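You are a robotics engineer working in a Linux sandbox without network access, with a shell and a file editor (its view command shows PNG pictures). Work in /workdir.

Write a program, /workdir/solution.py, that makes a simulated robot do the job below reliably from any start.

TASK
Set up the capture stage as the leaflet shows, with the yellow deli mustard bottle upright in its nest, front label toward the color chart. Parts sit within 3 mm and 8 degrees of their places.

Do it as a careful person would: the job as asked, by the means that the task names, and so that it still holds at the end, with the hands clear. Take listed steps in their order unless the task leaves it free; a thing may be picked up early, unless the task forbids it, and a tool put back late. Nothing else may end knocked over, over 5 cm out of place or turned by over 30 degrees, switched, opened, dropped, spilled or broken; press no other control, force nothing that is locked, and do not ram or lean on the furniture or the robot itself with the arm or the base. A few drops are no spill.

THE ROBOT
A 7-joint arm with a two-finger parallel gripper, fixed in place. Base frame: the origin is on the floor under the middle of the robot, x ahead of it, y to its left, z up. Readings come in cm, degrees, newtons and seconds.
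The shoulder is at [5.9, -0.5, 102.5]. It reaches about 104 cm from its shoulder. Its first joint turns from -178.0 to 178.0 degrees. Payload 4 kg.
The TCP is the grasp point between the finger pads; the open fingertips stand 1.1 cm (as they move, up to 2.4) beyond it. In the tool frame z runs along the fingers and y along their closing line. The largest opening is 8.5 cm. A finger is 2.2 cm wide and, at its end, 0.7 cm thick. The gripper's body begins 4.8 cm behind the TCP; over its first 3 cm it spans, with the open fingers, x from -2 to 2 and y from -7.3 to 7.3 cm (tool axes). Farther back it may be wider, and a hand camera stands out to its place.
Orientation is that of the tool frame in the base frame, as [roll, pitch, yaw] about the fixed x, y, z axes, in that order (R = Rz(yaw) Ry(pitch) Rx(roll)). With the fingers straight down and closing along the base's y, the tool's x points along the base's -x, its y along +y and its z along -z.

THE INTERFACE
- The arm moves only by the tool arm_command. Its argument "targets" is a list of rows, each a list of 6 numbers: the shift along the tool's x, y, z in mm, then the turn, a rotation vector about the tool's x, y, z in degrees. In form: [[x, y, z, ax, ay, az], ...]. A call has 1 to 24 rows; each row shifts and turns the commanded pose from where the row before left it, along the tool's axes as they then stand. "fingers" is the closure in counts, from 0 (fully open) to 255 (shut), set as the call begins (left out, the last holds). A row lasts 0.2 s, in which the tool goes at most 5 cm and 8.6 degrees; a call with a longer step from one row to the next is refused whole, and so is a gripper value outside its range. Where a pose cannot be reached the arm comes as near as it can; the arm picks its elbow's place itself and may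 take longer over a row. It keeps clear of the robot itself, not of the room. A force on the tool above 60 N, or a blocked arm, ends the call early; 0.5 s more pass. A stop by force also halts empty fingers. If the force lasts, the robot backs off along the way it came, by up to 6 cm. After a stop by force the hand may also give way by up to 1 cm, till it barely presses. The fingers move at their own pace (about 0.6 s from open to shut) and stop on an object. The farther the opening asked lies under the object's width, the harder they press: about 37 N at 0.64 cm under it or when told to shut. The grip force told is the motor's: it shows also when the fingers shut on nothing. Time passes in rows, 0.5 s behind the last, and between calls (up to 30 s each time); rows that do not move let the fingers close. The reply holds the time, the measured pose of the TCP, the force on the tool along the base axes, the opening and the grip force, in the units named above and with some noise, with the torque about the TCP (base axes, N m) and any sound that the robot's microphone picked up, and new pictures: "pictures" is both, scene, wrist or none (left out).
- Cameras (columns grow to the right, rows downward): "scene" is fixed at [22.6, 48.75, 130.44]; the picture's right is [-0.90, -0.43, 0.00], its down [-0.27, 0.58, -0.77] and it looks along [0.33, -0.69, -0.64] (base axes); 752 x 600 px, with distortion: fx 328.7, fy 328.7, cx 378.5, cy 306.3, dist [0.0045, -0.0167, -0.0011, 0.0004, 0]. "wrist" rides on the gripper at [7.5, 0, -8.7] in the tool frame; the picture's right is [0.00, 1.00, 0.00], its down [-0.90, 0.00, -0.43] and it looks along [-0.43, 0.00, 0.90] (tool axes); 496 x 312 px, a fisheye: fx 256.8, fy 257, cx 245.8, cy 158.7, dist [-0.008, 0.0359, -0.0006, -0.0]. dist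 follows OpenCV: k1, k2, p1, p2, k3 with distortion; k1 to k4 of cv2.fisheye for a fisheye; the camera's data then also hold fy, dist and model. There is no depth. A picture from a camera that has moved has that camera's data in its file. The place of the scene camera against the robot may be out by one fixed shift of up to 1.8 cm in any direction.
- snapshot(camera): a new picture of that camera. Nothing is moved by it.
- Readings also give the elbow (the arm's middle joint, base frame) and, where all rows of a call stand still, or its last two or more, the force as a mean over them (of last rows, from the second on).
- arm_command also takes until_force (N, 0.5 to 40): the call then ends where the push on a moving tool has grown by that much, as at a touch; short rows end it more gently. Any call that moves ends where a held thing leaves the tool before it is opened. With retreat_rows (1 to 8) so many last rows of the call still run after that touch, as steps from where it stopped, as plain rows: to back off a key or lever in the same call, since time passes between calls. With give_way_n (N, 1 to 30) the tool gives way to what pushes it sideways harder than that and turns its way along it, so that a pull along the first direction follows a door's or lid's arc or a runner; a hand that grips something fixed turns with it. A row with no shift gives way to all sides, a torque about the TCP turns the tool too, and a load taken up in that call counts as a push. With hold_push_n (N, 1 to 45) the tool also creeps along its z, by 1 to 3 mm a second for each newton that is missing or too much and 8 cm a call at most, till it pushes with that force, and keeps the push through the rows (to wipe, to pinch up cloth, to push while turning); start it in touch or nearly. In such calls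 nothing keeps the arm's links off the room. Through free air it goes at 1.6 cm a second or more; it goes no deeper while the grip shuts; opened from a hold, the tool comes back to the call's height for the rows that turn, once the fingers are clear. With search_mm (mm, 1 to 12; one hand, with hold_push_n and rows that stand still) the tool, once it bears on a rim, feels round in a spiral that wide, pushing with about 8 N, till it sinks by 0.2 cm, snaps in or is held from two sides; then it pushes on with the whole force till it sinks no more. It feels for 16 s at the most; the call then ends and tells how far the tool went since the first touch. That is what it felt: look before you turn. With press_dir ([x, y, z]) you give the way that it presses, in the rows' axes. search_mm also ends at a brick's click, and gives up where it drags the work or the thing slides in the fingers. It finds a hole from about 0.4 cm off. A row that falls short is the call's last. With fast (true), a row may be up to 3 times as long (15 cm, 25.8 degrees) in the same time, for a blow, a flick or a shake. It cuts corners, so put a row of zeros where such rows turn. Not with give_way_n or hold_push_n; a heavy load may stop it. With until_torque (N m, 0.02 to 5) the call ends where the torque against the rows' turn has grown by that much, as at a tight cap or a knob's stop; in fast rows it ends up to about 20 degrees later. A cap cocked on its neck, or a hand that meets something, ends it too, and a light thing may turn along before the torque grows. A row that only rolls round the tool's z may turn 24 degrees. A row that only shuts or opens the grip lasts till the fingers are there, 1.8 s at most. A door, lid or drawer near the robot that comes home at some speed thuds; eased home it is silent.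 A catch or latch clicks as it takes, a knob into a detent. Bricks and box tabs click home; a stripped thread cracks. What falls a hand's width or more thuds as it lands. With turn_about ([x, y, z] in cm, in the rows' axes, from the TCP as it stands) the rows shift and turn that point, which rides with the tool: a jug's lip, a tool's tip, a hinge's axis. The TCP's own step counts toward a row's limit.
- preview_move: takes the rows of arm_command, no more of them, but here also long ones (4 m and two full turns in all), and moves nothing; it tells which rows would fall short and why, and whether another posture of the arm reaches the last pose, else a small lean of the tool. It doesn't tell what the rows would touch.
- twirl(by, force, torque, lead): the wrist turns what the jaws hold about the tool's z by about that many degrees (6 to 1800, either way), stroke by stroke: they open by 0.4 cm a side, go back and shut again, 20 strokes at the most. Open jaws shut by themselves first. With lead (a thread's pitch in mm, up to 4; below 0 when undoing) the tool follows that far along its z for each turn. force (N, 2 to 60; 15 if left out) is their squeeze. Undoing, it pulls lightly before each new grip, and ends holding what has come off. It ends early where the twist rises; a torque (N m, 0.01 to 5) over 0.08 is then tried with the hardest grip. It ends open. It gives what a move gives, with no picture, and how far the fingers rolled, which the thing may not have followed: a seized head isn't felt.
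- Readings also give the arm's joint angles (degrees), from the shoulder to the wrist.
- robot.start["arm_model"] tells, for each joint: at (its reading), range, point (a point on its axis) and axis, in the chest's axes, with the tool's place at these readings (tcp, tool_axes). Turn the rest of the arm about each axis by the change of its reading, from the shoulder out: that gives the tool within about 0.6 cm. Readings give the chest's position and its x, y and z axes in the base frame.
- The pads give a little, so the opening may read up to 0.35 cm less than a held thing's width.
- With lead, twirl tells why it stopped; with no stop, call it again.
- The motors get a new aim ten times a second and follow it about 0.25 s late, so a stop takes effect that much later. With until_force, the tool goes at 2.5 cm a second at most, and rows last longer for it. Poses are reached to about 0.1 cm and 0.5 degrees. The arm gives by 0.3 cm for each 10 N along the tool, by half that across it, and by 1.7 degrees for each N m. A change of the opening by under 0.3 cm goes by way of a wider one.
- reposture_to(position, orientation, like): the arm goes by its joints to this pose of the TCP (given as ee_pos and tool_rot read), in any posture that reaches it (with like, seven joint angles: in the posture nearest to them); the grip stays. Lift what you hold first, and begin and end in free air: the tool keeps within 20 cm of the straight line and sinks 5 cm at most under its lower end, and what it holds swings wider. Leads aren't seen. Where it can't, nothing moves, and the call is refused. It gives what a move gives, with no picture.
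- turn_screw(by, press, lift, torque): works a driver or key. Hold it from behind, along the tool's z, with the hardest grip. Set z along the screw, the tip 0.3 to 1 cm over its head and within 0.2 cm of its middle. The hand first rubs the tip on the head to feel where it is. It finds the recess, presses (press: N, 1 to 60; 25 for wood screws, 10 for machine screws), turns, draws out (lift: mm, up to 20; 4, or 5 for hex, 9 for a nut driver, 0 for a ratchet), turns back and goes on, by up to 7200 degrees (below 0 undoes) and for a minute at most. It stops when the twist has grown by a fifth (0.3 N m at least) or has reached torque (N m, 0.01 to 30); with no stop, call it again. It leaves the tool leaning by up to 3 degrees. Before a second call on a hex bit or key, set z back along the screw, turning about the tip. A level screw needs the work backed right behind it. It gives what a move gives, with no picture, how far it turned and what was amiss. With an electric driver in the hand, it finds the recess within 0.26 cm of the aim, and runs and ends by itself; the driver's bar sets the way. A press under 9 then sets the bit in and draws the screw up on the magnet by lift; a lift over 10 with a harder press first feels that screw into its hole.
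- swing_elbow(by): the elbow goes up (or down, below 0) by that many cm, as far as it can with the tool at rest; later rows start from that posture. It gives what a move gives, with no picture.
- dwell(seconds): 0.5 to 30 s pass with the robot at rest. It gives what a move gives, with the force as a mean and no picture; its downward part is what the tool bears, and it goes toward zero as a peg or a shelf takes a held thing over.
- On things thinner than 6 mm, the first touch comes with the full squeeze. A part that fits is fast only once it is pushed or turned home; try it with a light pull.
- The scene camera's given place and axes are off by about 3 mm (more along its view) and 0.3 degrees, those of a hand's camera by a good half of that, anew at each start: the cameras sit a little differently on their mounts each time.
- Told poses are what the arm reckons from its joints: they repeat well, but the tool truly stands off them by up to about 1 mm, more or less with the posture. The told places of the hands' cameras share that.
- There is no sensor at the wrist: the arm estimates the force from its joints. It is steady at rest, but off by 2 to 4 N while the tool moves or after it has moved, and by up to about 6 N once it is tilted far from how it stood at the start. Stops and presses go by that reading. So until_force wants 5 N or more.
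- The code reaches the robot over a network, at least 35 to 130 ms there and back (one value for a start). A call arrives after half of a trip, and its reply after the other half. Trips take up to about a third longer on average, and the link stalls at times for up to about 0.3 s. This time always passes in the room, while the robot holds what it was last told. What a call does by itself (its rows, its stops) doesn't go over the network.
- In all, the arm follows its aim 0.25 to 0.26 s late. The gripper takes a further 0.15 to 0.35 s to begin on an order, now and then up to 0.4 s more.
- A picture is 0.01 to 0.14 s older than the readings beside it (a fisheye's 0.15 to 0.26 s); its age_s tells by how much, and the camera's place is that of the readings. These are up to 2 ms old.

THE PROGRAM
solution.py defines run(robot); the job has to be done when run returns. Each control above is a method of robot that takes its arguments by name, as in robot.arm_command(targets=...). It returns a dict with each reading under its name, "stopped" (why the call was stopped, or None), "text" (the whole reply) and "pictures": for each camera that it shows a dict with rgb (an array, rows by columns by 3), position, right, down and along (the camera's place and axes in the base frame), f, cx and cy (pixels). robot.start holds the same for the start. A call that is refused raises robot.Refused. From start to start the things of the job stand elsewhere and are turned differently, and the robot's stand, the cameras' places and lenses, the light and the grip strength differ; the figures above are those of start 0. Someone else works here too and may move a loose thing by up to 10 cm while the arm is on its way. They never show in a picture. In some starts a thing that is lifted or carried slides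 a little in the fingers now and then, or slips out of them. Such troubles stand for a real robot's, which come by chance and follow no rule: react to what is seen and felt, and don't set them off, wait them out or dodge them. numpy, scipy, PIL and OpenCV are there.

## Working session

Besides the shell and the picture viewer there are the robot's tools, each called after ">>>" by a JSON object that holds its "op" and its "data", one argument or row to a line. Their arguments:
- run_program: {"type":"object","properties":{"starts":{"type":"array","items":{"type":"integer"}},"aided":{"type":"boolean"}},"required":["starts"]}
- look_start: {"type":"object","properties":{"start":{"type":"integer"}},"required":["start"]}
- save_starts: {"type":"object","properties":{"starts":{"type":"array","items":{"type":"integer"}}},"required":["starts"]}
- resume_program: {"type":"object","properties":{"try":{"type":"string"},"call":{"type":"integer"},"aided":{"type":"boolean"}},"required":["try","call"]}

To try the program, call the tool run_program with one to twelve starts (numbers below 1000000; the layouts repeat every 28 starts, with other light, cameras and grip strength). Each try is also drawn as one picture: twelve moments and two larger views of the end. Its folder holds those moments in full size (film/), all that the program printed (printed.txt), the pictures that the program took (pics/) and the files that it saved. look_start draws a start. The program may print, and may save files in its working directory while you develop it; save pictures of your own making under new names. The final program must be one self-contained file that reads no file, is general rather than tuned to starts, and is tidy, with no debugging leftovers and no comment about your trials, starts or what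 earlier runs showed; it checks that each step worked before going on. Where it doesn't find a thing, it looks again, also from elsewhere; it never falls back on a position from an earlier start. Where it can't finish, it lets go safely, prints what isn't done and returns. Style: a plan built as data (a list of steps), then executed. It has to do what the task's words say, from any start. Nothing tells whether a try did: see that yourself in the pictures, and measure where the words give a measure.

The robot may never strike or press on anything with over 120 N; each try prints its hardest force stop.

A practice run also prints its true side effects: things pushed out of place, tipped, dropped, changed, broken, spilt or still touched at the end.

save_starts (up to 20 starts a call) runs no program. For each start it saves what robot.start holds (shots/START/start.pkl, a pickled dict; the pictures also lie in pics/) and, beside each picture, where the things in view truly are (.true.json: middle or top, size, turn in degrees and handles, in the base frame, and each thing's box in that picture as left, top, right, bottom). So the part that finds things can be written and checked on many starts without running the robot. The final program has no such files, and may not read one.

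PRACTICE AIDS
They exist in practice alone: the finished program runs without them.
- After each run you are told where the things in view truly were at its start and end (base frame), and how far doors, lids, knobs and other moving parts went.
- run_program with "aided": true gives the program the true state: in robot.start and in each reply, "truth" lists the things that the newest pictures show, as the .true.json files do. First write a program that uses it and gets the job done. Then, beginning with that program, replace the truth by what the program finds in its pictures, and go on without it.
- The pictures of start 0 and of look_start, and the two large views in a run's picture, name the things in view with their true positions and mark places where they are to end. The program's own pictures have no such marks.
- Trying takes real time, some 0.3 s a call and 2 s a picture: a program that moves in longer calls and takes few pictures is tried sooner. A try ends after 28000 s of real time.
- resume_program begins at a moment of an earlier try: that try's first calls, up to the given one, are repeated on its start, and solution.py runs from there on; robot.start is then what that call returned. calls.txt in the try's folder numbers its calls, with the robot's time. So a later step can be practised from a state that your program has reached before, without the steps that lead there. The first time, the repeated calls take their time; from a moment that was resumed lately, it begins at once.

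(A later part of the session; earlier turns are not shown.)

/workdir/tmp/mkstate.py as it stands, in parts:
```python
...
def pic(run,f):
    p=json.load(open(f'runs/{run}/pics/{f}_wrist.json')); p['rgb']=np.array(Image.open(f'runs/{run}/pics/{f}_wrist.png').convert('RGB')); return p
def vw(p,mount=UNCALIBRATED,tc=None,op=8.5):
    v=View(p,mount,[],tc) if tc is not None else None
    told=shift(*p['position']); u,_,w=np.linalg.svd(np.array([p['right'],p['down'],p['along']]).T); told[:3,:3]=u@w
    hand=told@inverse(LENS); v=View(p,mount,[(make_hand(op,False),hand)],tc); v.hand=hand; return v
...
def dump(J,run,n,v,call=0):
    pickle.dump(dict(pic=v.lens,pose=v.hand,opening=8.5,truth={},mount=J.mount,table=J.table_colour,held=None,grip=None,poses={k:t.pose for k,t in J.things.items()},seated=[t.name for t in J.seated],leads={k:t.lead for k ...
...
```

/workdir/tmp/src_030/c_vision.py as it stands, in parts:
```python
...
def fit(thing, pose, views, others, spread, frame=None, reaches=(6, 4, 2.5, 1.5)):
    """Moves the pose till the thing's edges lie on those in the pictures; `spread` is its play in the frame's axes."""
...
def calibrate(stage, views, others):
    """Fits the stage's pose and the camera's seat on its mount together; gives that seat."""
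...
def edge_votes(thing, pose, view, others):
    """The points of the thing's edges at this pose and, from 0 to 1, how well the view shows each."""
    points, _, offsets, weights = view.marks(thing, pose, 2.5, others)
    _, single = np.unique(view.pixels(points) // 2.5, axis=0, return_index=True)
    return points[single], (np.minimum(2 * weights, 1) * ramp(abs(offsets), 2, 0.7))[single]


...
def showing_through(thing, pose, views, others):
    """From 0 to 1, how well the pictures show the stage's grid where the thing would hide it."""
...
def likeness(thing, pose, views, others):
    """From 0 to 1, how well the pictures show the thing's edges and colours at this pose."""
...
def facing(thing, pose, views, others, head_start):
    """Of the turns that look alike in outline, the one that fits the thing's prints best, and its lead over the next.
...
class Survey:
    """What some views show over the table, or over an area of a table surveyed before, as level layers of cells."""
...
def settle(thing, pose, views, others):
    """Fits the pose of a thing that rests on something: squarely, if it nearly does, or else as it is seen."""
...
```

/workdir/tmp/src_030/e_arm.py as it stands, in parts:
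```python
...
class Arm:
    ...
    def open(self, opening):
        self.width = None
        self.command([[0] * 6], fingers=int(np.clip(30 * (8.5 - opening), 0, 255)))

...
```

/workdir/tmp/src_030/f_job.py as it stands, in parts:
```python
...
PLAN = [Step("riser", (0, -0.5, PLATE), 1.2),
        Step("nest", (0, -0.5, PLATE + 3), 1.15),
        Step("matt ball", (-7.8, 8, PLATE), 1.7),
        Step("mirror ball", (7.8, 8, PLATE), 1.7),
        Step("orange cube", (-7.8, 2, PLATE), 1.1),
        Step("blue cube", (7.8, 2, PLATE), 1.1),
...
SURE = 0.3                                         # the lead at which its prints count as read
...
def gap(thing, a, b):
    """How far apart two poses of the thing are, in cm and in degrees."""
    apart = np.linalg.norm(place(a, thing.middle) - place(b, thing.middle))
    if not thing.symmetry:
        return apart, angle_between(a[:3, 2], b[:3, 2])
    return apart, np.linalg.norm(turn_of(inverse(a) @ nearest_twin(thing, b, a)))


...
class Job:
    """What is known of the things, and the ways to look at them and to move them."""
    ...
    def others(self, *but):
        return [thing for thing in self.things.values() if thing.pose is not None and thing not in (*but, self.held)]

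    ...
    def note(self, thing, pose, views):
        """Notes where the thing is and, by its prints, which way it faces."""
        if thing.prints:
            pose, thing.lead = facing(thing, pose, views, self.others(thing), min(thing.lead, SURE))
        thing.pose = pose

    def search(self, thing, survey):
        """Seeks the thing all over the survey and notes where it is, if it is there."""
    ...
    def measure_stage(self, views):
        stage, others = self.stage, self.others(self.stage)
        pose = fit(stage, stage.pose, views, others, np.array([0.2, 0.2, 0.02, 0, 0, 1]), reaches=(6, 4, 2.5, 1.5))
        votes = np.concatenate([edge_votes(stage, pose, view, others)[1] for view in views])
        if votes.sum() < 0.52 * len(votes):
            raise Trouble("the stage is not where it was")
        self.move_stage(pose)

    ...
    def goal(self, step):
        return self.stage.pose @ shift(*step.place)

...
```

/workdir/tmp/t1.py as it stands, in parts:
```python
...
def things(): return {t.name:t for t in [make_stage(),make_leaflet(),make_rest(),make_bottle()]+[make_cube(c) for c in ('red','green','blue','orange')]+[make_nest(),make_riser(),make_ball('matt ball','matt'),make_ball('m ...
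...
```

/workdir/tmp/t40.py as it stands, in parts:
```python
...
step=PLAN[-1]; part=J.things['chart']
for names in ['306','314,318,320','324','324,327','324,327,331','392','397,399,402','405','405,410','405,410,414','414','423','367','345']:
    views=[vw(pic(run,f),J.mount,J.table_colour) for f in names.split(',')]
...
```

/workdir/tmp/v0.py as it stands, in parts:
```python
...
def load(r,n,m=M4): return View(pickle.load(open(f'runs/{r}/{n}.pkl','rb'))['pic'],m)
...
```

View /workdir/tmp/a.png

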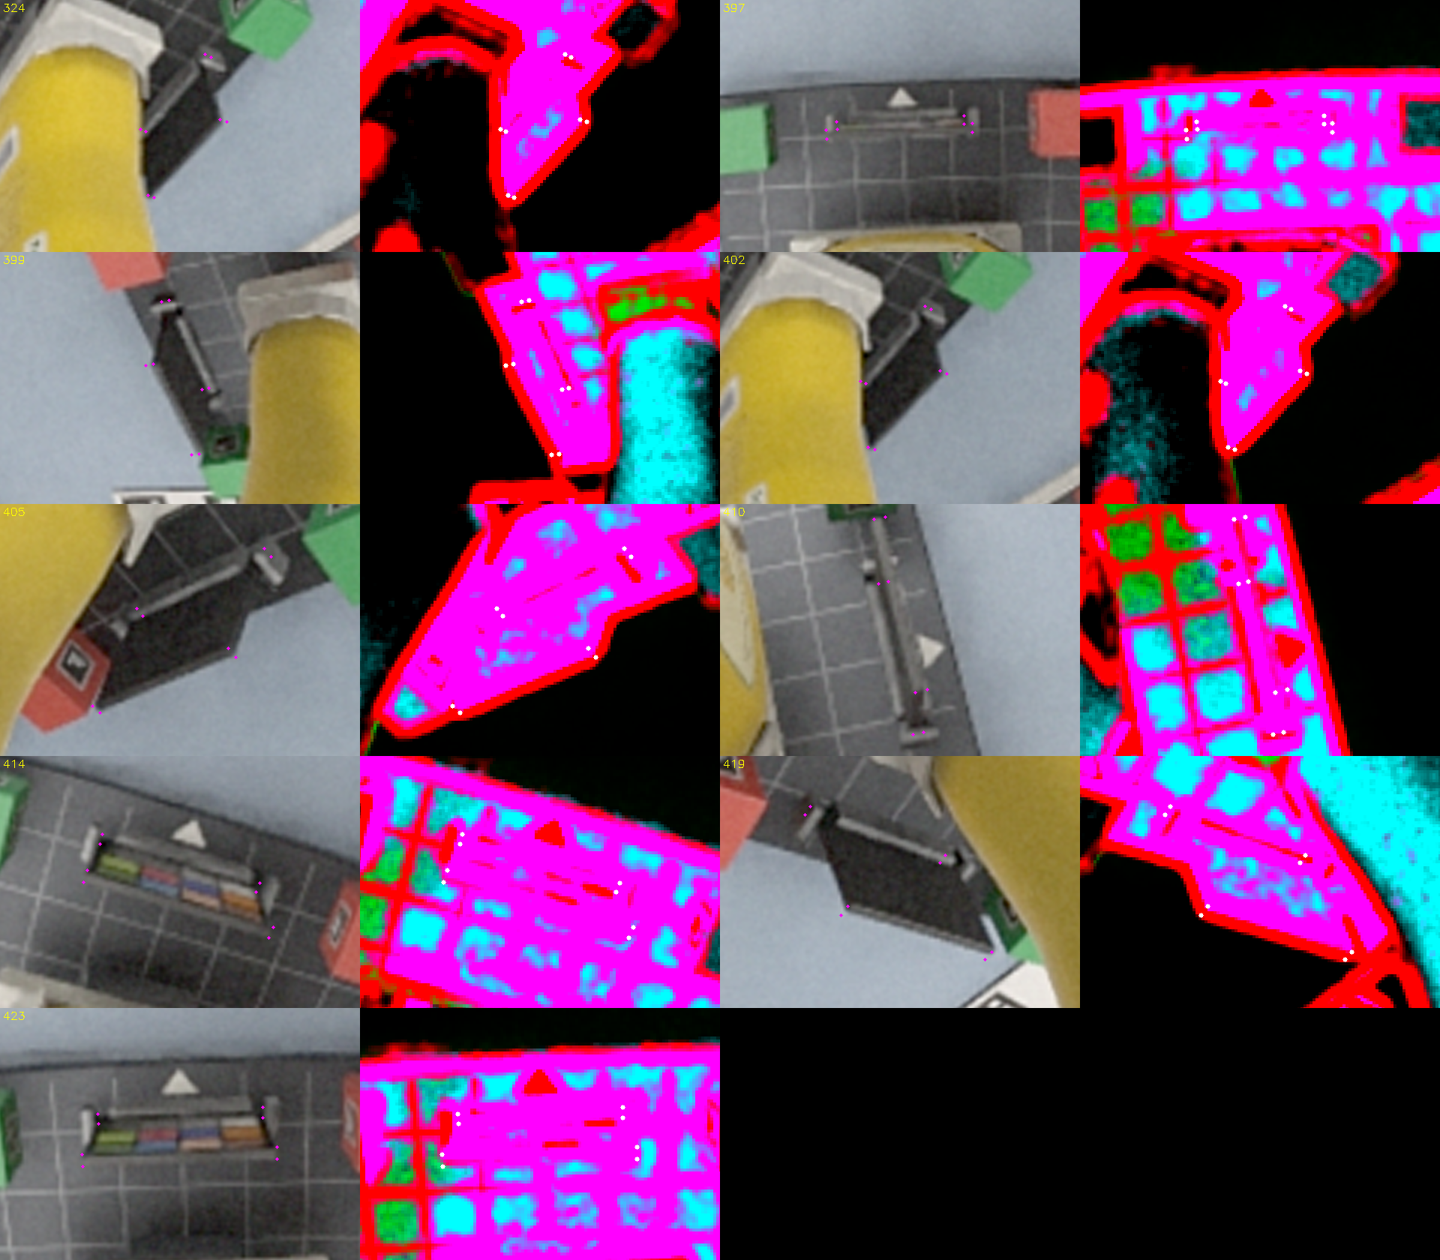

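```bash
cd /workdir
grep -n "blank" src/*.py; cat tmp/ov.py | head -30; cat tmp/base.py; nproc; free -g; cat tmp/sub.py; cat build.sh
```

```text
src/b_things.py:175:              ("blank", patch((-2.6, 2.6), (0.2, 0.2), (0.9, 4.1), 6), BACK)]
src/c_vision.py:109:                       blank=np.maximum(1 - lit, plain * ramp(light, -0.05, -0.3)) * (1 - busy),
src/c_vision.py:146:        expected = np.where(cv2.dilate(lines, np.ones((5, 5))), 1 - self.colour("blank"), np.choose(kinds, expected))
src/c_vision.py:308:    if like and "blank" in skin(thing):
exec(open('tmp/base.py').read())
import sys
class R: start=None; Refused=KeyError
def loadv(run,n):
    d=pickle.load(open(f'runs/{run}/v{n}.pkl','rb')); J=Job(R); 
    for k,p in d['poses'].items(): J.things[k].pose=p
    cov=[(make_hand(round(d['opening'],1),False),d['pose'])]
    if d['held']: J.held=J.things[d['held']]; J.held.pose=d['pose']@inverse(d['grip']); cov.append((J.held,J.held.pose))
    return d,J,View(d['pic'],d['mount'],cov,d['table'])
if __name__=='__main__':
    ims=[]
    for a in sys.argv[2:]:
        n,name=(a+':').split(':')[:2]; d,J,v=loadv(sys.argv[1],n)
        im=v.lens['rgb'][:,:,::-1].copy()
        if not name: ims.append(cv2.copyMakeBorder(cv2.resize(im,(400,252)),74,74,0,0,0)); cv2.putText(ims[-1],a,(5,20),0,.6,(0,255,255),1); continue
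        t=[x for k,x in J.things.items() if k.startswith(name)][0]; oth=J.others(t)
        P,G,off,w=v.marks(t,t.pose,2.5,oth); uv=v.pixels(P); al=v.pixels(place(t.pose,t.corners)); c=(al.min(0)+al.max(0))/2; size=max(np.ptp(al,axis=0).max()*1.3,110); sc=400/size
        M=np.array([[sc,0,200-c[0]*sc],[0,sc,200-c[1]*sc]]); im=cv2.warpAffine(im,M,(400,400),flags=cv2.INTER_CUBIC)
        for p,o,ww in zip((uv-c)*sc+200,off,w): cv2.circle(im,tuple(p.round().astype(int)),1,(0,200,0) if ww>.25 and abs(o)<1.3 else (0,0,255),-1)
        e=np.mean(np.minimum(2*w,1)*ramp(abs(off),2,.7)); cols={k:np.mean(v.shows(t,t.pose,k,*s,oth)).round(2) for k,s in skin(t).items()}
        cv2.putText(im,f'{a} e{e:.2f} '+' '.join(f'{k} {x:.2f}' for k,x in cols.items()),(5,20),0,.5,(0,255,255),1); ims.append(im)
    cols=min(4,len(ims))
    while len(ims)%cols: ims.append(ims[0]*0)
    cv2.imwrite('tmp/a.png',np.vstack([np.hstack(ims[i:i+cols]) for i in range(0,len(ims),cols)]))
import pickle,glob,time
for f in sorted(glob.glob('src/*.py')): exec(compile(open(f).read(),f,'exec'))
NAMES={'capture stage':'stage','riser block':'riser','bottle nest':'nest','deli mustard bottle':'bottle','color chart':'chart','matt reference ball':'matt ball','mirror reference ball':'mirror ball','plywood parts rest':'parts rest','small marker board':'marker board','capture stage leaflet':'leaflet',**{f'{c} marker cube':f'{c} cube' for c in ('red','green','blue','orange')}}
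def tpose(t): return shift(*t['centre'][:2],t['foot_top_z'][0])@turn(z=t['yaw'])
GOOD=(0,5,8,9,11,13,14,17,21,22)
def ld(s,n,run='011'): return pickle.load(open(f'runs/{run}_start{s}/{n}.pkl','rb'))
2
               total        used        free      shared  buff/cache   available
Mem:               3           0           3           0           0           3
Swap:              0           0           0
def sub(f,pairs):
    f='/workdir/'+f; s=open(f).read()
    for a,b in pairs:
        assert s.count(a)==1,(f,a,s.count(a))
        s=s.replace(a,b)
    open(f,'w').write(s)
def between(f,a,b,new):
    f='/workdir/'+f; s=open(f).read(); i=s.index(a); j=s.index(b,i) if b else len(s)
    open(f,'w').write(s[:i]+new+s[j:])
#!/bin/bash
cd /workdir; cat src/*.py > solution.py; [ "$1" = dev ] && cat tmp/dev.py >> solution.py; [ -n "$2" ] && echo "$2" >> solution.py; python3 -m py_compile solution.py
```

```bash
cd /workdir && cat src/e_arm.py && cat src/d_planning.py
```

```text
# ---------------------------------------------------------------- the arm

class Trouble(Exception):
    """Something did not go as planned."""


class FellShort(Trouble):
    """The arm did not get to a pose."""


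class Arm:
    """Every move starts from the measured pose, so that what the joints lag behind does not add up."""

    def __init__(self, robot):
        self.robot, self.reading = robot, robot.start
        self.width = None                          # of what the fingers hold

    @property
    def pose(self):
        pose = shift(*self.reading["ee_pos"])
        pose[:3, :3] = Rotation.from_euler("xyz", self.reading["tool_rot"], degrees=True).as_matrix()
        return pose

    @property
    def opening(self):
        return self.reading["opening"]

    @property
    def roll(self):
        """The wrist's roll as it would be with the elbow straight up, counted on past half a turn."""
        joint = self.reading["joint angles"][6]
        return joint + wrap(wrist_angles(self.pose)[2] - joint)

    def command(self, rows, **options):
        self.reading = self.robot.arm_command(targets=[[float(value) for value in row] for row in rows], **options)
        if self.width and self.opening < max(self.width - 0.7, self.width / 2):
            self.width = None
            raise Trouble("it slipped out of the grip")

    def follow(self, poses, **options):
        """Moves through the poses. False if a touch ended the move."""
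        steps = [inverse(a) @ b for a, b in zip([self.pose, *poses], poses)]
        rows = [[*step[:3, 3] * 10, *turn_of(step)] for step in steps]
        for first in range(0, len(rows), 24):
            self.command(rows[first:first + 24], **options)
            if self.reading["stopped"]:
                return False
            left = inverse(self.pose) @ poses[:first + 24][-1]
            if np.linalg.norm(left[:3, 3]) > 2 or np.linalg.norm(turn_of(left)) > 6:
                raise FellShort("the arm fell short of its pose")
        return True

    def sweep(self, poses):
        """A move through free air, slowing down at its end."""
        poses = [pose for a, b in zip([self.pose, *poses], poses) for pose in line(a, b, 4.5)]
        if not self.follow([*poses, poses[-1]]):
            raise Trouble(f"the arm was stopped ({self.reading['stopped']})")

    def go(self, pose, step=3.0):
        self.sweep([within_reach(pose) for pose in line(self.pose, pose, step)])

    def feel(self, pose, step, force=9):
        """A slow, straight move that ends at a touch. True if there was none."""
        return self.follow(line(self.pose, pose, step), until_force=force)

    def open(self, opening):
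        self.width = None
        self.command([[0] * 6], fingers=int(np.clip(30 * (8.5 - opening), 0, 255)))

    def close(self):
        self.command([[0] * 6], fingers=255)
        self.command([[0] * 6])

    def picture(self):
        self.command([[0] * 6], pictures="wrist")
        return self.reading["pictures"]["wrist"]

    def swing(self, pose, roll):
        """How far the hand must spin on its way to the pose, for the wrist to end at this roll."""
        swing = wrap(spin_and_lean(pose)[0] - spin_and_lean(self.pose)[0])
        plain_roll = self.roll + swing - wrap(heading(to_wrist(pose)) - heading(to_wrist(self.pose)))
        return swing + 360 * round((roll - plain_roll) / 360)

    def is_awkward(self):
        _, shoulder, swivel, _, twist, bend, _ = self.reading["joint angles"]
        return shoulder < -25 or abs(swivel) > 45 or abs(twist) > 110 or bend < 0

    def straighten(self, pose):
        """Takes the pose, high above the table, with the elbow straight up."""
        _, bend, roll = wrist_angles(pose)
        self.reading = self.robot.reposture_to(
            position=pose[:3, 3].tolist(),
            orientation=Rotation.from_matrix(pose[:3, :3]).as_euler("xyz", degrees=True).tolist(),
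            like=[float(heading(to_wrist(pose))), 5.0, 0.0, 100.0, 0.0, float(bend), float(roll)])


# ---------------------------------------------------------------- planning

SHOULDER = np.array([6.0, 0.0, 102.5])
UPPER_ARM, FOREARM, WRIST_TO_TCP = 42.08, 31.43, 31.0
LONGEST_REACH, SHORTEST_REACH = 72.3, 28.0
ROLL_LIMIT, SWIVEL = 175, 38          # the wrist rolls this far, and farther as the elbow swings aside by this much
LEANS = 0, 5, -5, 10, -10, 18, -18, 25, -25, 32, -32, 40, -40, 47, -47
PICK_GAP, RELEASE_GAP = 1.6, 0.8     # how much wider than the part the fingers open
APPROACH = 5.0                       # the hand comes straight down to a part from this height
SAG = 1.1                            # room over the things for a part that sinks in the fingers
ROW_TURN = 7.5                       # degrees in one row of a move


def hand_pose(position, spin, lean=(0, 0)):
    """The fingers point down, the camera is on the side of `spin`; then the hand leans about its x and y."""
    return shift(*position) @ turn(z=spin) @ DOWN @ turn(*lean)


def spin_and_lean(pose):
    level = swing_to(pose[:3, 2], -UP) @ pose
    return heading(level[:3, 0]), turn_of(inverse(level) @ pose)[:2]


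def to_wrist(pose):
    return pose[:3, 3] - WRIST_TO_TCP * pose[:3, 2] - SHOULDER


def wrist_angles(pose, swivel=0.0):
    """The twist, bend and roll of the wrist with the elbow straight up, or swung aside by `swivel` degrees."""
    reach = np.clip(np.linalg.norm(to_wrist(pose)), 12, UPPER_ARM + FOREARM)
    out = unit(to_wrist(pose))
    side = turn(*swivel * out)[:3, :3] @ unit(np.cross(UP, out))
    dip = np.arccos(min(1, (FOREARM ** 2 + reach ** 2 - UPPER_ARM ** 2) / (2 * FOREARM * reach)))
    forearm = out * np.cos(dip) - np.cross(out, side) * np.sin(dip)
    hinge = unit(np.cross(forearm, pose[:3, 2]))
    roll = np.degrees(np.arctan2(hinge @ pose[:3, 0], -hinge @ pose[:3, 1]))
    return angle_between(hinge, side), angle_between(forearm, pose[:3, 2]), roll


def strain(pose):
    """0 where the arm is at ease in this pose; it grows toward the arm's limits."""
    reach = np.linalg.norm(to_wrist(pose))
    if not SHORTEST_REACH < reach < LONGEST_REACH + 0.01:
        return np.inf
    twist, bend, _ = wrist_angles(pose)
    if twist > 85 or not 9 < bend < 113:
        return np.inf
    return float(2 * ramp(reach, 68, 72) + 2 * ramp(twist, 45, 85) + 2 * ramp(bend, 25, 9))


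def rolls(pose, other=None):
    """The (cost, roll) of the wrist's two ways round to the pose, with the turn between that and another roll."""
    roll = wrist_angles(pose)[2]
    limit = ROLL_LIMIT + min(abs(wrap(wrist_angles(pose, swivel)[2] - roll)) for swivel in (-SWIVEL, SWIVEL))
    return [(2.5 * ramp(abs(way), 150, 200) + 50 * ramp(abs(way), limit - 8, limit + 2)
             + (0 if other is None else abs(way - other) / 100), way) for way in (roll, roll - 360 * np.sign(roll))]


def within_reach(pose):
    """The pose, drawn level toward the robot as far as the arm's length asks."""
    wrist = to_wrist(pose)
    excess = np.hypot(*wrist[:2]) - np.sqrt(max(LONGEST_REACH ** 2 - wrist[2] ** 2, 0))
    return shift(*-max(excess, 0) * unit(wrist[:2])) @ pose


def line(start, end, step):
    """Poses after start up to end, the shortest way."""
    travel, twist = end[:3, 3] - start[:3, 3], turn_of(inverse(start) @ end)
    count = int(max(np.linalg.norm(travel) / step, np.linalg.norm(twist) / ROW_TURN)) + 1
    return [shift(*part * travel) @ start @ turn(*part * twist) for part in np.arange(1, count + 1) / count]


def spread_points(solids, spacing):
    return np.vstack([points for solid in solids
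                      for points in (solid.corners[::len(solid.corners) // 30 + 1],
                                     solid.surface(spacing * max(1, solid.radius / 3.5))[0])])


@functools.lru_cache
def hand_points(opening, spacing=0.55):
    return spread_points(make_hand(min(opening, 8.5)).solids, spacing)


def swell(heights, radius):
    """The highest value within the radius round each cell."""
    size = 2 * round(radius / CELL) + 1
    return cv2.dilate(heights, cv2.getStructuringElement(cv2.MORPH_ELLIPSE, (size, size)))


def safest_track(start, end, risk):
    """The level waypoints from start to end along which the cells' risks add up least."""
    spots = np.vstack([start, end, CELLS[::4, ::4, :2].reshape(-1, 2)])
    risks = risk[cell_of(spots)]
    a, b = KDTree(spots).query_pairs(4.6, output_type="ndarray").T
    costs = np.linalg.norm(spots[a] - spots[b], axis=1) * (risks[a] + risks[b]) + 0.01
    _, onward = dijkstra(coo_matrix((costs, (a, b)), (len(spots),) * 2), False, 1, return_predecessors=True)
    track = [0]
    while track[-1] != 1:
        track.append(onward[track[-1]] if onward[track[-1]] >= 0 else 1)
    return spots[track]


class Room:
    """The things as columns down to the table, so that from a clear pose the way straight up is clear too."""

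    FLOOR_SHARE = 8                  # a gap over a floor counts so many times, since its height is well known

    def __init__(self, things):
        self.columns, self.costs = [], {}
        for thing in things:
            for solid in thing.solids:
                corners = place(thing.pose, solid.corners)
                normals = solid.planes[:, :3] @ thing.pose[:3, :3].T
                roofs = np.c_[normals, solid.planes[:, 3] - normals @ thing.pose[:3, 3]][normals[:, 2] > 0.01]
                roofs *= self.FLOOR_SHARE if thing.deck and solid is thing.solids[0] else 1
                walls = np.insert(ConvexHull(corners[:, :2]).equations, 2, 0, axis=1)
                self.columns.append((corners.min(axis=0) * [1, 1, 0], corners.max(axis=0), np.vstack([roofs, walls])))

    def heights(self):
        """How high the things reach over each cell."""
        heights = np.full(CELLS.shape[:2], TABLE, np.float32)
        for start, end, planes in self.columns:
            (top, bottom), (left, right) = cell_of(np.array([start - CELL, end + CELL]))
            cells = np.s_[top:bottom + 1, left:right + 1]
            levels, roof = CELLS[cells] @ planes[:, :3].T + planes[:, 3], planes[:, 2] > 0
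            tops = np.minimum((-levels[..., roof] / planes[roof, 2]).min(axis=-1), end[2])
            heights[cells] = np.maximum(heights[cells], tops * (levels[..., ~roof].max(axis=-1) < 0.75 * CELL))
        return heights

    def clearance(self, points, enough=3.0):
        low, high = points.min(axis=0) - enough, points.max(axis=0) + enough
        least = min(enough, self.FLOOR_SHARE * (points[:, 2].min() - TABLE))
        for start, end, planes in self.columns:
            if least < 0:
                break
            if np.all(start < high) and np.all(end > low):
                near = points[np.all((points > start - least) & (points < end + least), axis=1)]
                least = (near @ planes[:, :3].T + planes[:, 3]).max(axis=1).min(initial=least)
        return least

    def cost(self, pose, opening, rise):
        """How awkward it is for the hand to come down by `rise` to this pose."""
        if pose[2, 2] > -0.6 or abs(pose[2, 1]) > 0.4:
            return np.inf
        key = (pose.round(2) + 0.0).tobytes(), round(opening, 1), rise
        if key not in self.costs:
            cost = (angle_between(pose[:3, 2], -UP) / 31) ** 2 + max(strain(pose), strain(shift(z=rise) @ pose))
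            clearance = self.clearance(place(pose, hand_points(key[1])), 1.5) if cost < np.inf else 0
            self.costs[key] = cost + 1.5 / clearance ** 2 - 0.66 if clearance > 0.25 else np.inf
        return self.costs[key]

    def risks(self, size, headroom, table_top):
        """For each cell, how bad it is to carry a part there: over things, high up, near an edge or hardly in reach."""
        below, beside = swell(self.heights, size + 2.5) - TABLE, swell(self.heights, 9.5) - TABLE - headroom
        edge = ndimage.distance_transform_edt(table_top) * CELL
        reach = np.linalg.norm((CELLS - SHOULDER)[..., :2], axis=-1)
        return (1 + 2 * (below > 0.2) + np.maximum(below, beside) / 1.5 + 4 * ramp(edge, 10, 2)
                + 20 * ramp(abs(reach - 53), 20, 30))

    def flight(self, start, end, swing, points, track, centre, margin, lowest, step, level):
        """Poses from above start to above end, as low as keeps the hand's `points` a margin off everything.

        The point `centre` of the hand follows the track, and the hand spins by `swing` where that is easiest.
        It points straight down meanwhile if that eases the arm, or if `level` asks for it."""
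        (spin, lean), (_, end_lean) = spin_and_lean(start), spin_and_lean(end)
        lengths = np.r_[0, np.cumsum(np.linalg.norm(np.diff(track, axis=0), axis=1) + 1e-6)]
        roof = swell(self.heights + SAG * (self.heights > TABLE + 0.5), margin + 0.5) + margin
        first, last = (spin, *lean), (spin + swing, *end_lean)
        windows = [(0, 1)]
        if np.linalg.norm(np.subtract(last, first)) > 25:
            windows += [(0, 0.05), (0, 0.3), (0.2, 0.5), (0.5, 0.8), (0.7, 1)]
        schedules = [((0, 0.2, 0.8, 1), (first, (spin, 0, 0), (spin + swing, 0, 0), last))]
        schedules += [(window, (first, last)) for window in windows if not level]

        def along(parts, knots, values):
            return np.transpose([np.interp(parts, knots, column) for column in np.transpose(values)])

        def lifted(pose):
            above = place(pose, points)
            return shift(z=max((roof[cell_of(above)] - above[:, 2]).max(), 0)) @ pose

        def effort(pose):
            overhang = np.linalg.norm(pose[:2, :3] @ centre)
            return 1 + (pose[2, 3] - lowest) / 6 + (overhang / 4) ** 2 + min(strain(pose), 80)

        options = []
        for schedule in schedules:
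            parts = np.linspace(0, 1, 200)
            turning = np.linalg.norm(np.gradient(along(parts, *schedule), axis=0), axis=1)
            rows = np.cumsum(np.maximum(lengths[-1] / 200 / step, turning / ROW_TURN) + 1e-6)
            parts, poses = np.interp(np.linspace(rows[0], rows[-1], int(rows[-1]) + 2), rows, parts), []
            for at, angles in zip(along(parts * lengths[-1], lengths, track), along(parts, *schedule)):
                pose = hand_pose((0, 0, lowest), angles[0], angles[1:])
                poses.append(lifted(within_reach(lifted(shift(*at - place(pose, centre)[:2]) @ pose))))
            needed = ndimage.maximum_filter1d([pose[2, 3] for pose in poses], 3)
            needed[[0, -1]] = np.maximum(needed[[0, -1]], [start[2, 3], end[2, 3]])
            apart = abs(np.subtract.outer(*[np.arange(len(poses))] * 2))
            heights = (needed - 0.75 * step * apart).max(axis=1)
            poses = [within_reach(shift(z=height - pose[2, 3]) @ pose) for pose, height in zip(poses, heights)]
            options.append((sum(effort(pose) for pose in poses), poses))
        return min(options, key=lambda option: option[0])[1]


@dataclass
class Move:
    """A grip (the hand's pose in the part's frame), the wrist's roll for it, and where the part is to go."""
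    cost: float
    grip: np.ndarray
    width: float
    roll: float
    goal: np.ndarray


def cost_of(move):
    return move.cost if move else np.inf


def blindness(part, hold, lens):
    """The cost of a grip in which the part is near the picture's border, or in which its top hides the rest of it."""
    off_centre = angle_between(place(inverse(lens), part.middle), UP)
    off_axis = angle_between(lens[:3, 3] - hold.height * UP, UP)
    return float(4 * ramp(off_centre, 25, 40) + 2.5 * ramp(off_axis, 28, 16))


@functools.lru_cache
def grips(part, up, goal_up):
    """The (cost, grip, width) of each way to take the part, the handiest first.

    `up` and `goal_up` are the directions in its frame that point up as it is taken and as it is put down."""
    found, up, goal_up = [], np.array(up), np.array(goal_up)
    for hold in part.holds:
        if hold.lying and max(up[2], goal_up[2]) > 0.6:
            continue
        tips = patch((-1.1, 1.1), (-hold.width / 2 - 0.7, hold.width / 2 + 0.7), (hold.bite, hold.bite), 2)
        for angle, side, lean in itertools.product(hold.headings, hold.sides, LEANS):
            pads = hold.frame @ turn(z=angle) @ shift(side, 0, hold.height) @ DOWN
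            across, slant, along = -up @ pads[:3, :3]
            pads = pads @ turn(y=np.degrees(np.arctan2(across, along)) + lean)
            if abs(slant) > 0.4 or goal_up @ pads[:3, 2] > -0.6:
                continue
            for axis, floor in (UP, hold.floor), *((axis, (part.corners @ axis).min() + 0.1) for axis in (goal_up, up)):
                pads = shift(*axis * max(floor - (place(pads, tips) @ axis).min(), 0)) @ pads
            grip = pads @ shift(z=hold.bite - 1.1 - finger_drop(hold.width))
            hand = hand_points(round(hold.width + PICK_GAP, 1), 1.0)
            if up[2] > 0.99 or part.distance(np.eye(4), place(grip, hand)).min() > 0.1:
                cost = hold.cost + 1.5 * abs(side) + (5 * slant) ** 2 + blindness(part, hold, grip @ LENS)
                found.append((cost, abs(lean), grip, hold.width))
    found.sort(key=lambda find: find[0] + (find[1] / 22) ** 2)
    return [(cost, grip, width) for cost, _, grip, width in found]


def best_move(part, start, goals, room, rise, limit=np.inf):
    """The least awkward move of the part from start to one of the goals, where it must come down by `rise`."""
    best = None
    for cost, grip, width in grips(part, *(tuple(pose[2, :3].round(2)) for pose in (start, goals[0]))):
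        cost += room.cost(start @ grip, width + PICK_GAP, APPROACH) if cost < limit else 0
        for goal in goals if cost < limit else []:
            total = cost + room.cost(goal @ grip, width + RELEASE_GAP, rise)
            if total < limit:
                winding, roll = min((first + min(rolls(goal @ grip, roll))[0], roll)
                                    for first, roll in rolls(start @ grip))
                if total + winding < limit:
                    best, limit = Move(total + winding, grip, width, roll, goal), total + winding
    return best
```

```bash
cd /workdir && cat > tmp/t41.py <<'E'
# cache the state after the first look of each clean run
exec(open('tmp/mkstate.py').read().split("if __name__=='__main__'")[0])
import os
def names(run): return sorted((f.split('/')[-1].split('_')[0] for f in glob.glob(f'runs/{run}/pics/*_wrist.png')),key=int)
def state(run):
    fs=names(run)[1:9]
    vs=[vw(pic(run,f)) for f in fs]; J=Job(R)
    J.search(J.stage,Survey(vs[:1])); J.table=Survey(vs[:6])
    for t in J.things.values(): J.search(t,J.table)
    J.table_colour=np.median([v.table_colour for v in vs[:6]],axis=0)
    J.mount=calibrate(J.stage,vs,J.others(J.stage)); J.note(J.stage,J.stage.pose,vs)
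    for t in J.others(J.stage): t.pose=settle(t,t.pose,vs,J.others(t))
    return J,vs
def cached(run):
    f=f'tmp/st_{run}.pkl'
    if not os.path.exists(f):
        J,vs=state(run)
        pickle.dump(dict(mount=J.mount,tc=J.table_colour,poses={k:t.pose for k,t in J.things.items()}),open(f,'wb'))
    d=pickle.load(open(f,'rb')); J=Job(R); J.mount=d['mount']; J.table_colour=d['tc']
    for k,p in d['poses'].items(): J.things[k].pose=p
    return J
CLEAN=sorted(r.split('/')[1] for r in glob.glob('runs/0[23]*') if r.split('/')[1][:3] in ('028','030','031','032') and os.path.isdir(r))
if __name__=='__main__':
    for run in CLEAN[int(sys.argv[1])::2]:
        t0=time.time(); J=cached(run); ns=names(run)
        hs=[json.load(open(f'runs/{run}/pics/{f}_wrist.json'))['position'][2] for f in ns[-12:]]
        print(run,len(ns),round(time.time()-t0),np.round(hs).astype(int),flush=True)
E
(OMP_NUM_THREADS=1 python3 tmp/t41.py 0 > tmp/o0.txt 2>&1 & OMP_NUM_THREADS=1 python3 tmp/t41.py 1 > tmp/o1.txt 2>&1; wait); sort tmp/o0.txt tmp/o1.txt
```

```text
028_start100 72 18 [103 111 109 111  91  88  90  88  91 106 107 106]
028_start101 80 15 [ 99 106 105 107  91  88  90  88  91 107 107 107]
028_start102 68 11 [110 109 111  97  91  88  90  89  91 106 106 106]
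028_start103 90 19 [117 118 118 118 118 117 102  96  96 102  96  95]
028_start104 73 21 [101 109 107 110  91  88  90  89  91 107 106 107]
028_start105 76 15 [109 107 110  98  91  88  90  88  91 106 107 106]
028_start106 65 19 [107 107 109  98  91  88  90  88  91 107 107 107]
028_start107 70 38 [ 88  90  89  88  88  88  88  89  91 106 107 107]
030_start108 63 87 [106 105 107  98  91  88  90  88  91 107 106 107]
030_start109 72 20 [110 108 111  97  91  88  90  89  91 106 107 106]
030_start110 72 21 [ 93  90  78  81  90  87  90  88  91 107 107 107]
030_start111 75 39 [ 92  89  88  91  90  87  90  89  92 107 107 107]
030_start112 64 8 [107 106 108  98  91  88  90  89  91 107 107 107]
030_start113 70 25 [106 105 107  98  90  87  89  87  90 107 107 107]
030_start114 67 27 [ 97  97 100  97  92  88  90  89  91 107 106 107]
030_start115 74 25 [ 93  90  78  81  90  87  90  88  92 107 107 107]
031_start116 78 28 [ 88  97  97 101  92  89  90  89  91 107 107 107]
031_start117 72 61 [ 99 106 107 109  91  88  90  88  91 107 106 107]
031_start118 69 16 [106 108  98  91  88  90  89  89  92 107 106 107]
031_start119 66 9 [ 98 106 105 107  91  88  90  88  91 106 107 107]
031_start120 74 21 [100 107 106 108  91  88  90  89  91 106 106 114]
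031_start121 62 51 [102 110 109 111  91  88  90  89  91 106 106 107]
031_start122 62 21 [ 99 106 106 109  90  87  89  87  90 107 106 106]
031_start123 81 13 [ 88  90  89  88  89  88  88  89  92 106 107 107]
032_start124 62 29 [103 110 109 111  91  88  90  88  91 107 106 106]
032_start125 72 86 [109 108 110  98  91  88  90  89  91 106 107 114]
032_start126 493 9 [117 118 119 118 118 117  97 103  98 103  97  97]
032_start127 63 9 [106 107 109  98  91  88  90  88  91 106 106 106]
032_start128 94 72 [109 107 110  98  91  88  90  89  92 107 107 106]
032_start129 69 9 [ 97 105 106 109  91  88  90  89  91 106 107 106]
```

```bash
cd /workdir && cat > tmp/t42.py <<'E'
exec(open('tmp/t41.py').read().split("if __name__=='__main__':\n    for run")[0])
def finished(run):
    J=cached(run)
    for s in PLAN:
        t=J.things[s.part]; t.pose=J.goal(s); J.seated.add(t); t.lead=SURE
    return J
def metrics(J,step,views):
    part=J.things[step.part]; goal=J.goal(step)
    others, play = J.others(part), np.array([0.5, 0.5, 0.01, 0, 0, 5 if part.symmetry else 0])
    pose = fit(part, goal, views, others, play, reaches=(5, 3, 2, 1.5))
    faced, lead = facing(part, pose, views, others, min(part.lead, SURE)) if part.prints else (pose,0)
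    votes = np.concatenate([edge_votes(part, pose, view, others)[1] for view in views])
    return gap(part,faced,goal)[0],lead,likeness(part,pose,views,others),votes.mean(),showing_through(part,pose,views,others) if part.name=='chart' else 0
if __name__=='__main__':
  cases=[(r,names(r)[-3:]) for r in CLEAN if r not in('028_start103','032_start126')]+[('032_start126',x.split(',')) for x in ['314,318,320','324','324,327','324,327,331','392','397,399,402','405','405,410','405,410,414','414','423']]
  for run,fs in cases[int(sys.argv[1])::2]:
    J=finished(run); views=[vw(pic(run,f),J.mount,J.table_colour) for f in fs]
    try: J.measure_stage(views)
    except Trouble as e: print(e)
    out=[metrics(J,s,views) for s in PLAN[2:]]
    print(run,fs[0],len(fs),' '.join('%.2f'%o[2] for o in out[:-1]),'| chart apart %.2f lead %.2f like %.2f edges %.2f thr %.2f'%out[-1],flush=True)
E
(OMP_NUM_THREADS=1 python3 tmp/t42.py 0 > tmp/o0.txt 2>&1 & OMP_NUM_THREADS=1 python3 tmp/t42.py 1 > tmp/o1.txt 2>&1; wait); sort tmp/o0.txt tmp/o1.txt | tee tmp/before42.txt
```

```text
  ret = ret.dtype.type(ret / rcount)
  ret = ret.dtype.type(ret / rcount)
  return gap(part,faced,goal)[0],lead,likeness(part,pose,views,others),votes.mean(),showing_through(part,pose,views,others) if part.name=='chart' else 0
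  return gap(part,faced,goal)[0],lead,likeness(part,pose,views,others),votes.mean(),showing_through(part,pose,views,others) if part.name=='chart' else 0
numpy/_core/_methods.py:144: RuntimeWarning: invalid value encountered in scalar divide
numpy/_core/_methods.py:144: RuntimeWarning: invalid value encountered in scalar divide
/workdir/tmp/t42.py:13: RuntimeWarning: Mean of empty slice.
/workdir/tmp/t42.py:13: RuntimeWarning: Mean of empty slice.
028_start100 373 3 0.65 0.76 0.74 0.80 0.87 0.78 0.82 | chart apart 0.04 lead 1.03 like 0.73 edges 0.79 thr 0.34
028_start101 406 3 0.68 0.73 0.74 0.79 0.90 0.78 0.78 | chart apart 0.04 lead 0.94 like 0.54 edges 0.78 thr 0.52
028_start102 353 3 0.64 0.73 0.71 0.80 0.83 0.75 0.83 | chart apart 0.03 lead 1.00 like 0.66 edges 0.72 thr 0.31
028_start104 381 3 0.58 0.60 0.58 0.78 0.83 0.74 0.74 | chart apart 0.08 lead 0.89 like 0.45 edges 0.61 thr 0.49
028_start105 397 3 0.67 0.75 0.70 0.83 0.87 0.76 0.80 | chart apart 0.07 lead 1.03 like 0.74 edges 0.80 thr 0.44
028_start106 327 3 0.64 0.74 0.73 0.79 0.87 0.79 0.81 | chart apart 0.03 lead 0.94 like 0.39 edges 0.85 thr 0.60
028_start107 348 3 0.61 0.57 0.67 0.74 0.73 0.70 0.77 | chart apart 0.12 lead 0.98 like 0.55 edges 0.60 thr 0.35
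030_start108 310 3 0.64 0.65 0.70 0.78 0.87 0.79 0.78 | chart apart 0.04 lead 0.92 like 0.68 edges 0.80 thr 0.46
030_start109 372 3 0.67 0.76 0.74 0.83 0.88 0.80 0.82 | chart apart 0.02 lead 0.98 like 0.72 edges 0.80 thr 0.46
030_start110 370 3 0.63 0.59 0.75 0.78 0.84 0.76 0.79 | chart apart 0.13 lead 1.02 like 0.59 edges 0.66 thr 0.37
030_start111 374 3 0.67 0.74 0.71 0.81 0.87 0.76 0.84 | chart apart 0.04 lead 0.99 like 0.69 edges 0.75 thr 0.37
030_start112 322 3 0.64 0.66 0.68 0.82 0.83 0.72 0.78 | chart apart 0.02 lead 0.93 like 0.61 edges 0.70 thr 0.37
030_start113 333 3 0.61 0.71 0.60 0.74 0.78 0.68 0.76 | chart apart 0.03 lead 0.94 like 0.60 edges 0.71 thr 0.47
030_start114 332 3 0.63 0.66 0.67 0.80 0.81 0.70 0.78 | chart apart 0.13 lead 1.02 like 0.56 edges 0.62 thr 0.42
030_start115 391 3 0.65 0.66 0.74 0.75 0.82 0.74 0.82 | chart apart 0.06 lead 0.93 like 0.64 edges 0.72 thr 0.33
031_start116 397 3 0.64 0.64 0.69 0.83 0.85 0.71 0.77 | chart apart 0.10 lead 0.98 like 0.53 edges 0.68 thr 0.49
031_start117 361 3 0.69 0.65 0.76 0.77 0.81 0.75 0.80 | chart apart 0.02 lead 0.99 like 0.60 edges 0.79 thr 0.50
031_start118 355 3 0.66 0.54 0.70 0.80 0.78 0.79 0.80 | chart apart 0.05 lead 1.01 like 0.59 edges 0.73 thr 0.48
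031_start119 341 3 0.65 0.68 0.71 0.83 0.90 0.80 0.80 | chart apart 0.07 lead 0.94 like 0.47 edges 0.78 thr 0.55
031_start120 381 3 0.68 0.77 0.72 0.80 0.88 0.83 0.81 | chart apart 0.06 lead 0.91 like 0.70 edges 0.82 thr 0.33
031_start121 323 3 0.65 0.73 0.75 0.81 0.87 0.75 0.79 | chart apart 0.03 lead 0.99 like 0.71 edges 0.77 thr 0.36
031_start122 320 3 0.64 0.76 0.69 0.77 0.82 0.70 0.79 | chart apart 0.08 lead 1.03 like 0.64 edges 0.71 thr 0.41
031_start123 412 3 0.66 0.74 0.69 0.85 0.87 0.74 0.80 | chart apart 0.04 lead 1.01 like 0.68 edges 0.75 thr 0.45
032_start124 321 3 0.61 0.62 0.64 0.76 0.80 0.68 0.77 | chart apart 0.08 lead 0.97 like 0.55 edges 0.61 thr 0.36
032_start125 364 3 0.73 0.78 0.73 0.81 0.86 0.76 0.78 | chart apart 0.04 lead 0.89 like 0.65 edges 0.74 thr 0.37
032_start126 314 3 0.75 0.65 0.64 0.66 0.87 0.84 0.72 | chart apart 0.08 lead 1.08 like 0.73 edges 0.78 thr 0.39
032_start126 324 1 0.67 0.74 0.72 0.87 0.82 0.00 0.83 | chart apart 0.14 lead 0.04 like 0.18 edges 0.65 thr 0.23
032_start126 324 2 0.62 0.74 0.73 0.91 0.85 0.77 0.79 | chart apart 0.11 lead 0.08 like 0.28 edges 0.73 thr 0.15
032_start126 324 3 0.71 0.76 0.76 0.91 0.85 0.85 0.78 | chart apart 0.10 lead 0.08 like 0.29 edges 0.74 thr 0.19
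032_start126 392 1 0.62 0.70 0.38 0.44 0.93 0.89 0.68 | chart apart 0.05 lead 1.08 like 0.68 edges 0.86 thr 0.50
032_start126 397 3 0.75 0.73 0.78 0.80 0.83 0.77 0.82 | chart apart 0.09 lead 0.01 like 0.17 edges 0.68 thr 0.35
032_start126 405 1 0.44 0.00 0.73 0.90 0.85 0.76 0.75 | chart apart 0.39 lead 0.03 like 0.24 edges 0.67 thr 0.15
032_start126 405 2 0.76 0.75 0.82 0.90 0.84 0.84 0.75 | chart apart 0.08 lead 0.15 like 0.35 edges 0.72 thr 0.23
032_start126 405 3 0.71 0.81 0.80 0.75 0.87 0.86 0.73 | chart apart 0.08 lead 0.18 like 0.35 edges 0.72 thr 0.43
032_start126 414 1 0.35 0.56 0.76 0.68 0.92 0.88 0.68 | chart apart 0.06 lead 0.30 like 0.00 edges 0.78 thr 0.76
032_start126 423 1 0.66 0.70 0.75 0.77 0.92 0.87 0.65 | chart apart 0.06 lead 0.30 like 0.02 edges 0.80 thr 0.74
032_start127 324 3 0.64 0.73 0.72 0.82 0.85 0.76 0.81 | chart apart 0.03 lead 0.99 like 0.68 edges 0.74 thr 0.43
032_start128 420 3 0.56 0.56 0.59 0.67 0.67 0.63 0.75 | chart apart 0.12 lead 0.90 like 0.55 edges 0.63 thr 0.43
032_start129 359 3 0.64 0.69 0.73 0.80 0.86 0.75 0.77 | chart apart 0.06 lead 0.95 like 0.66 edges 0.77 thr 0.47
```

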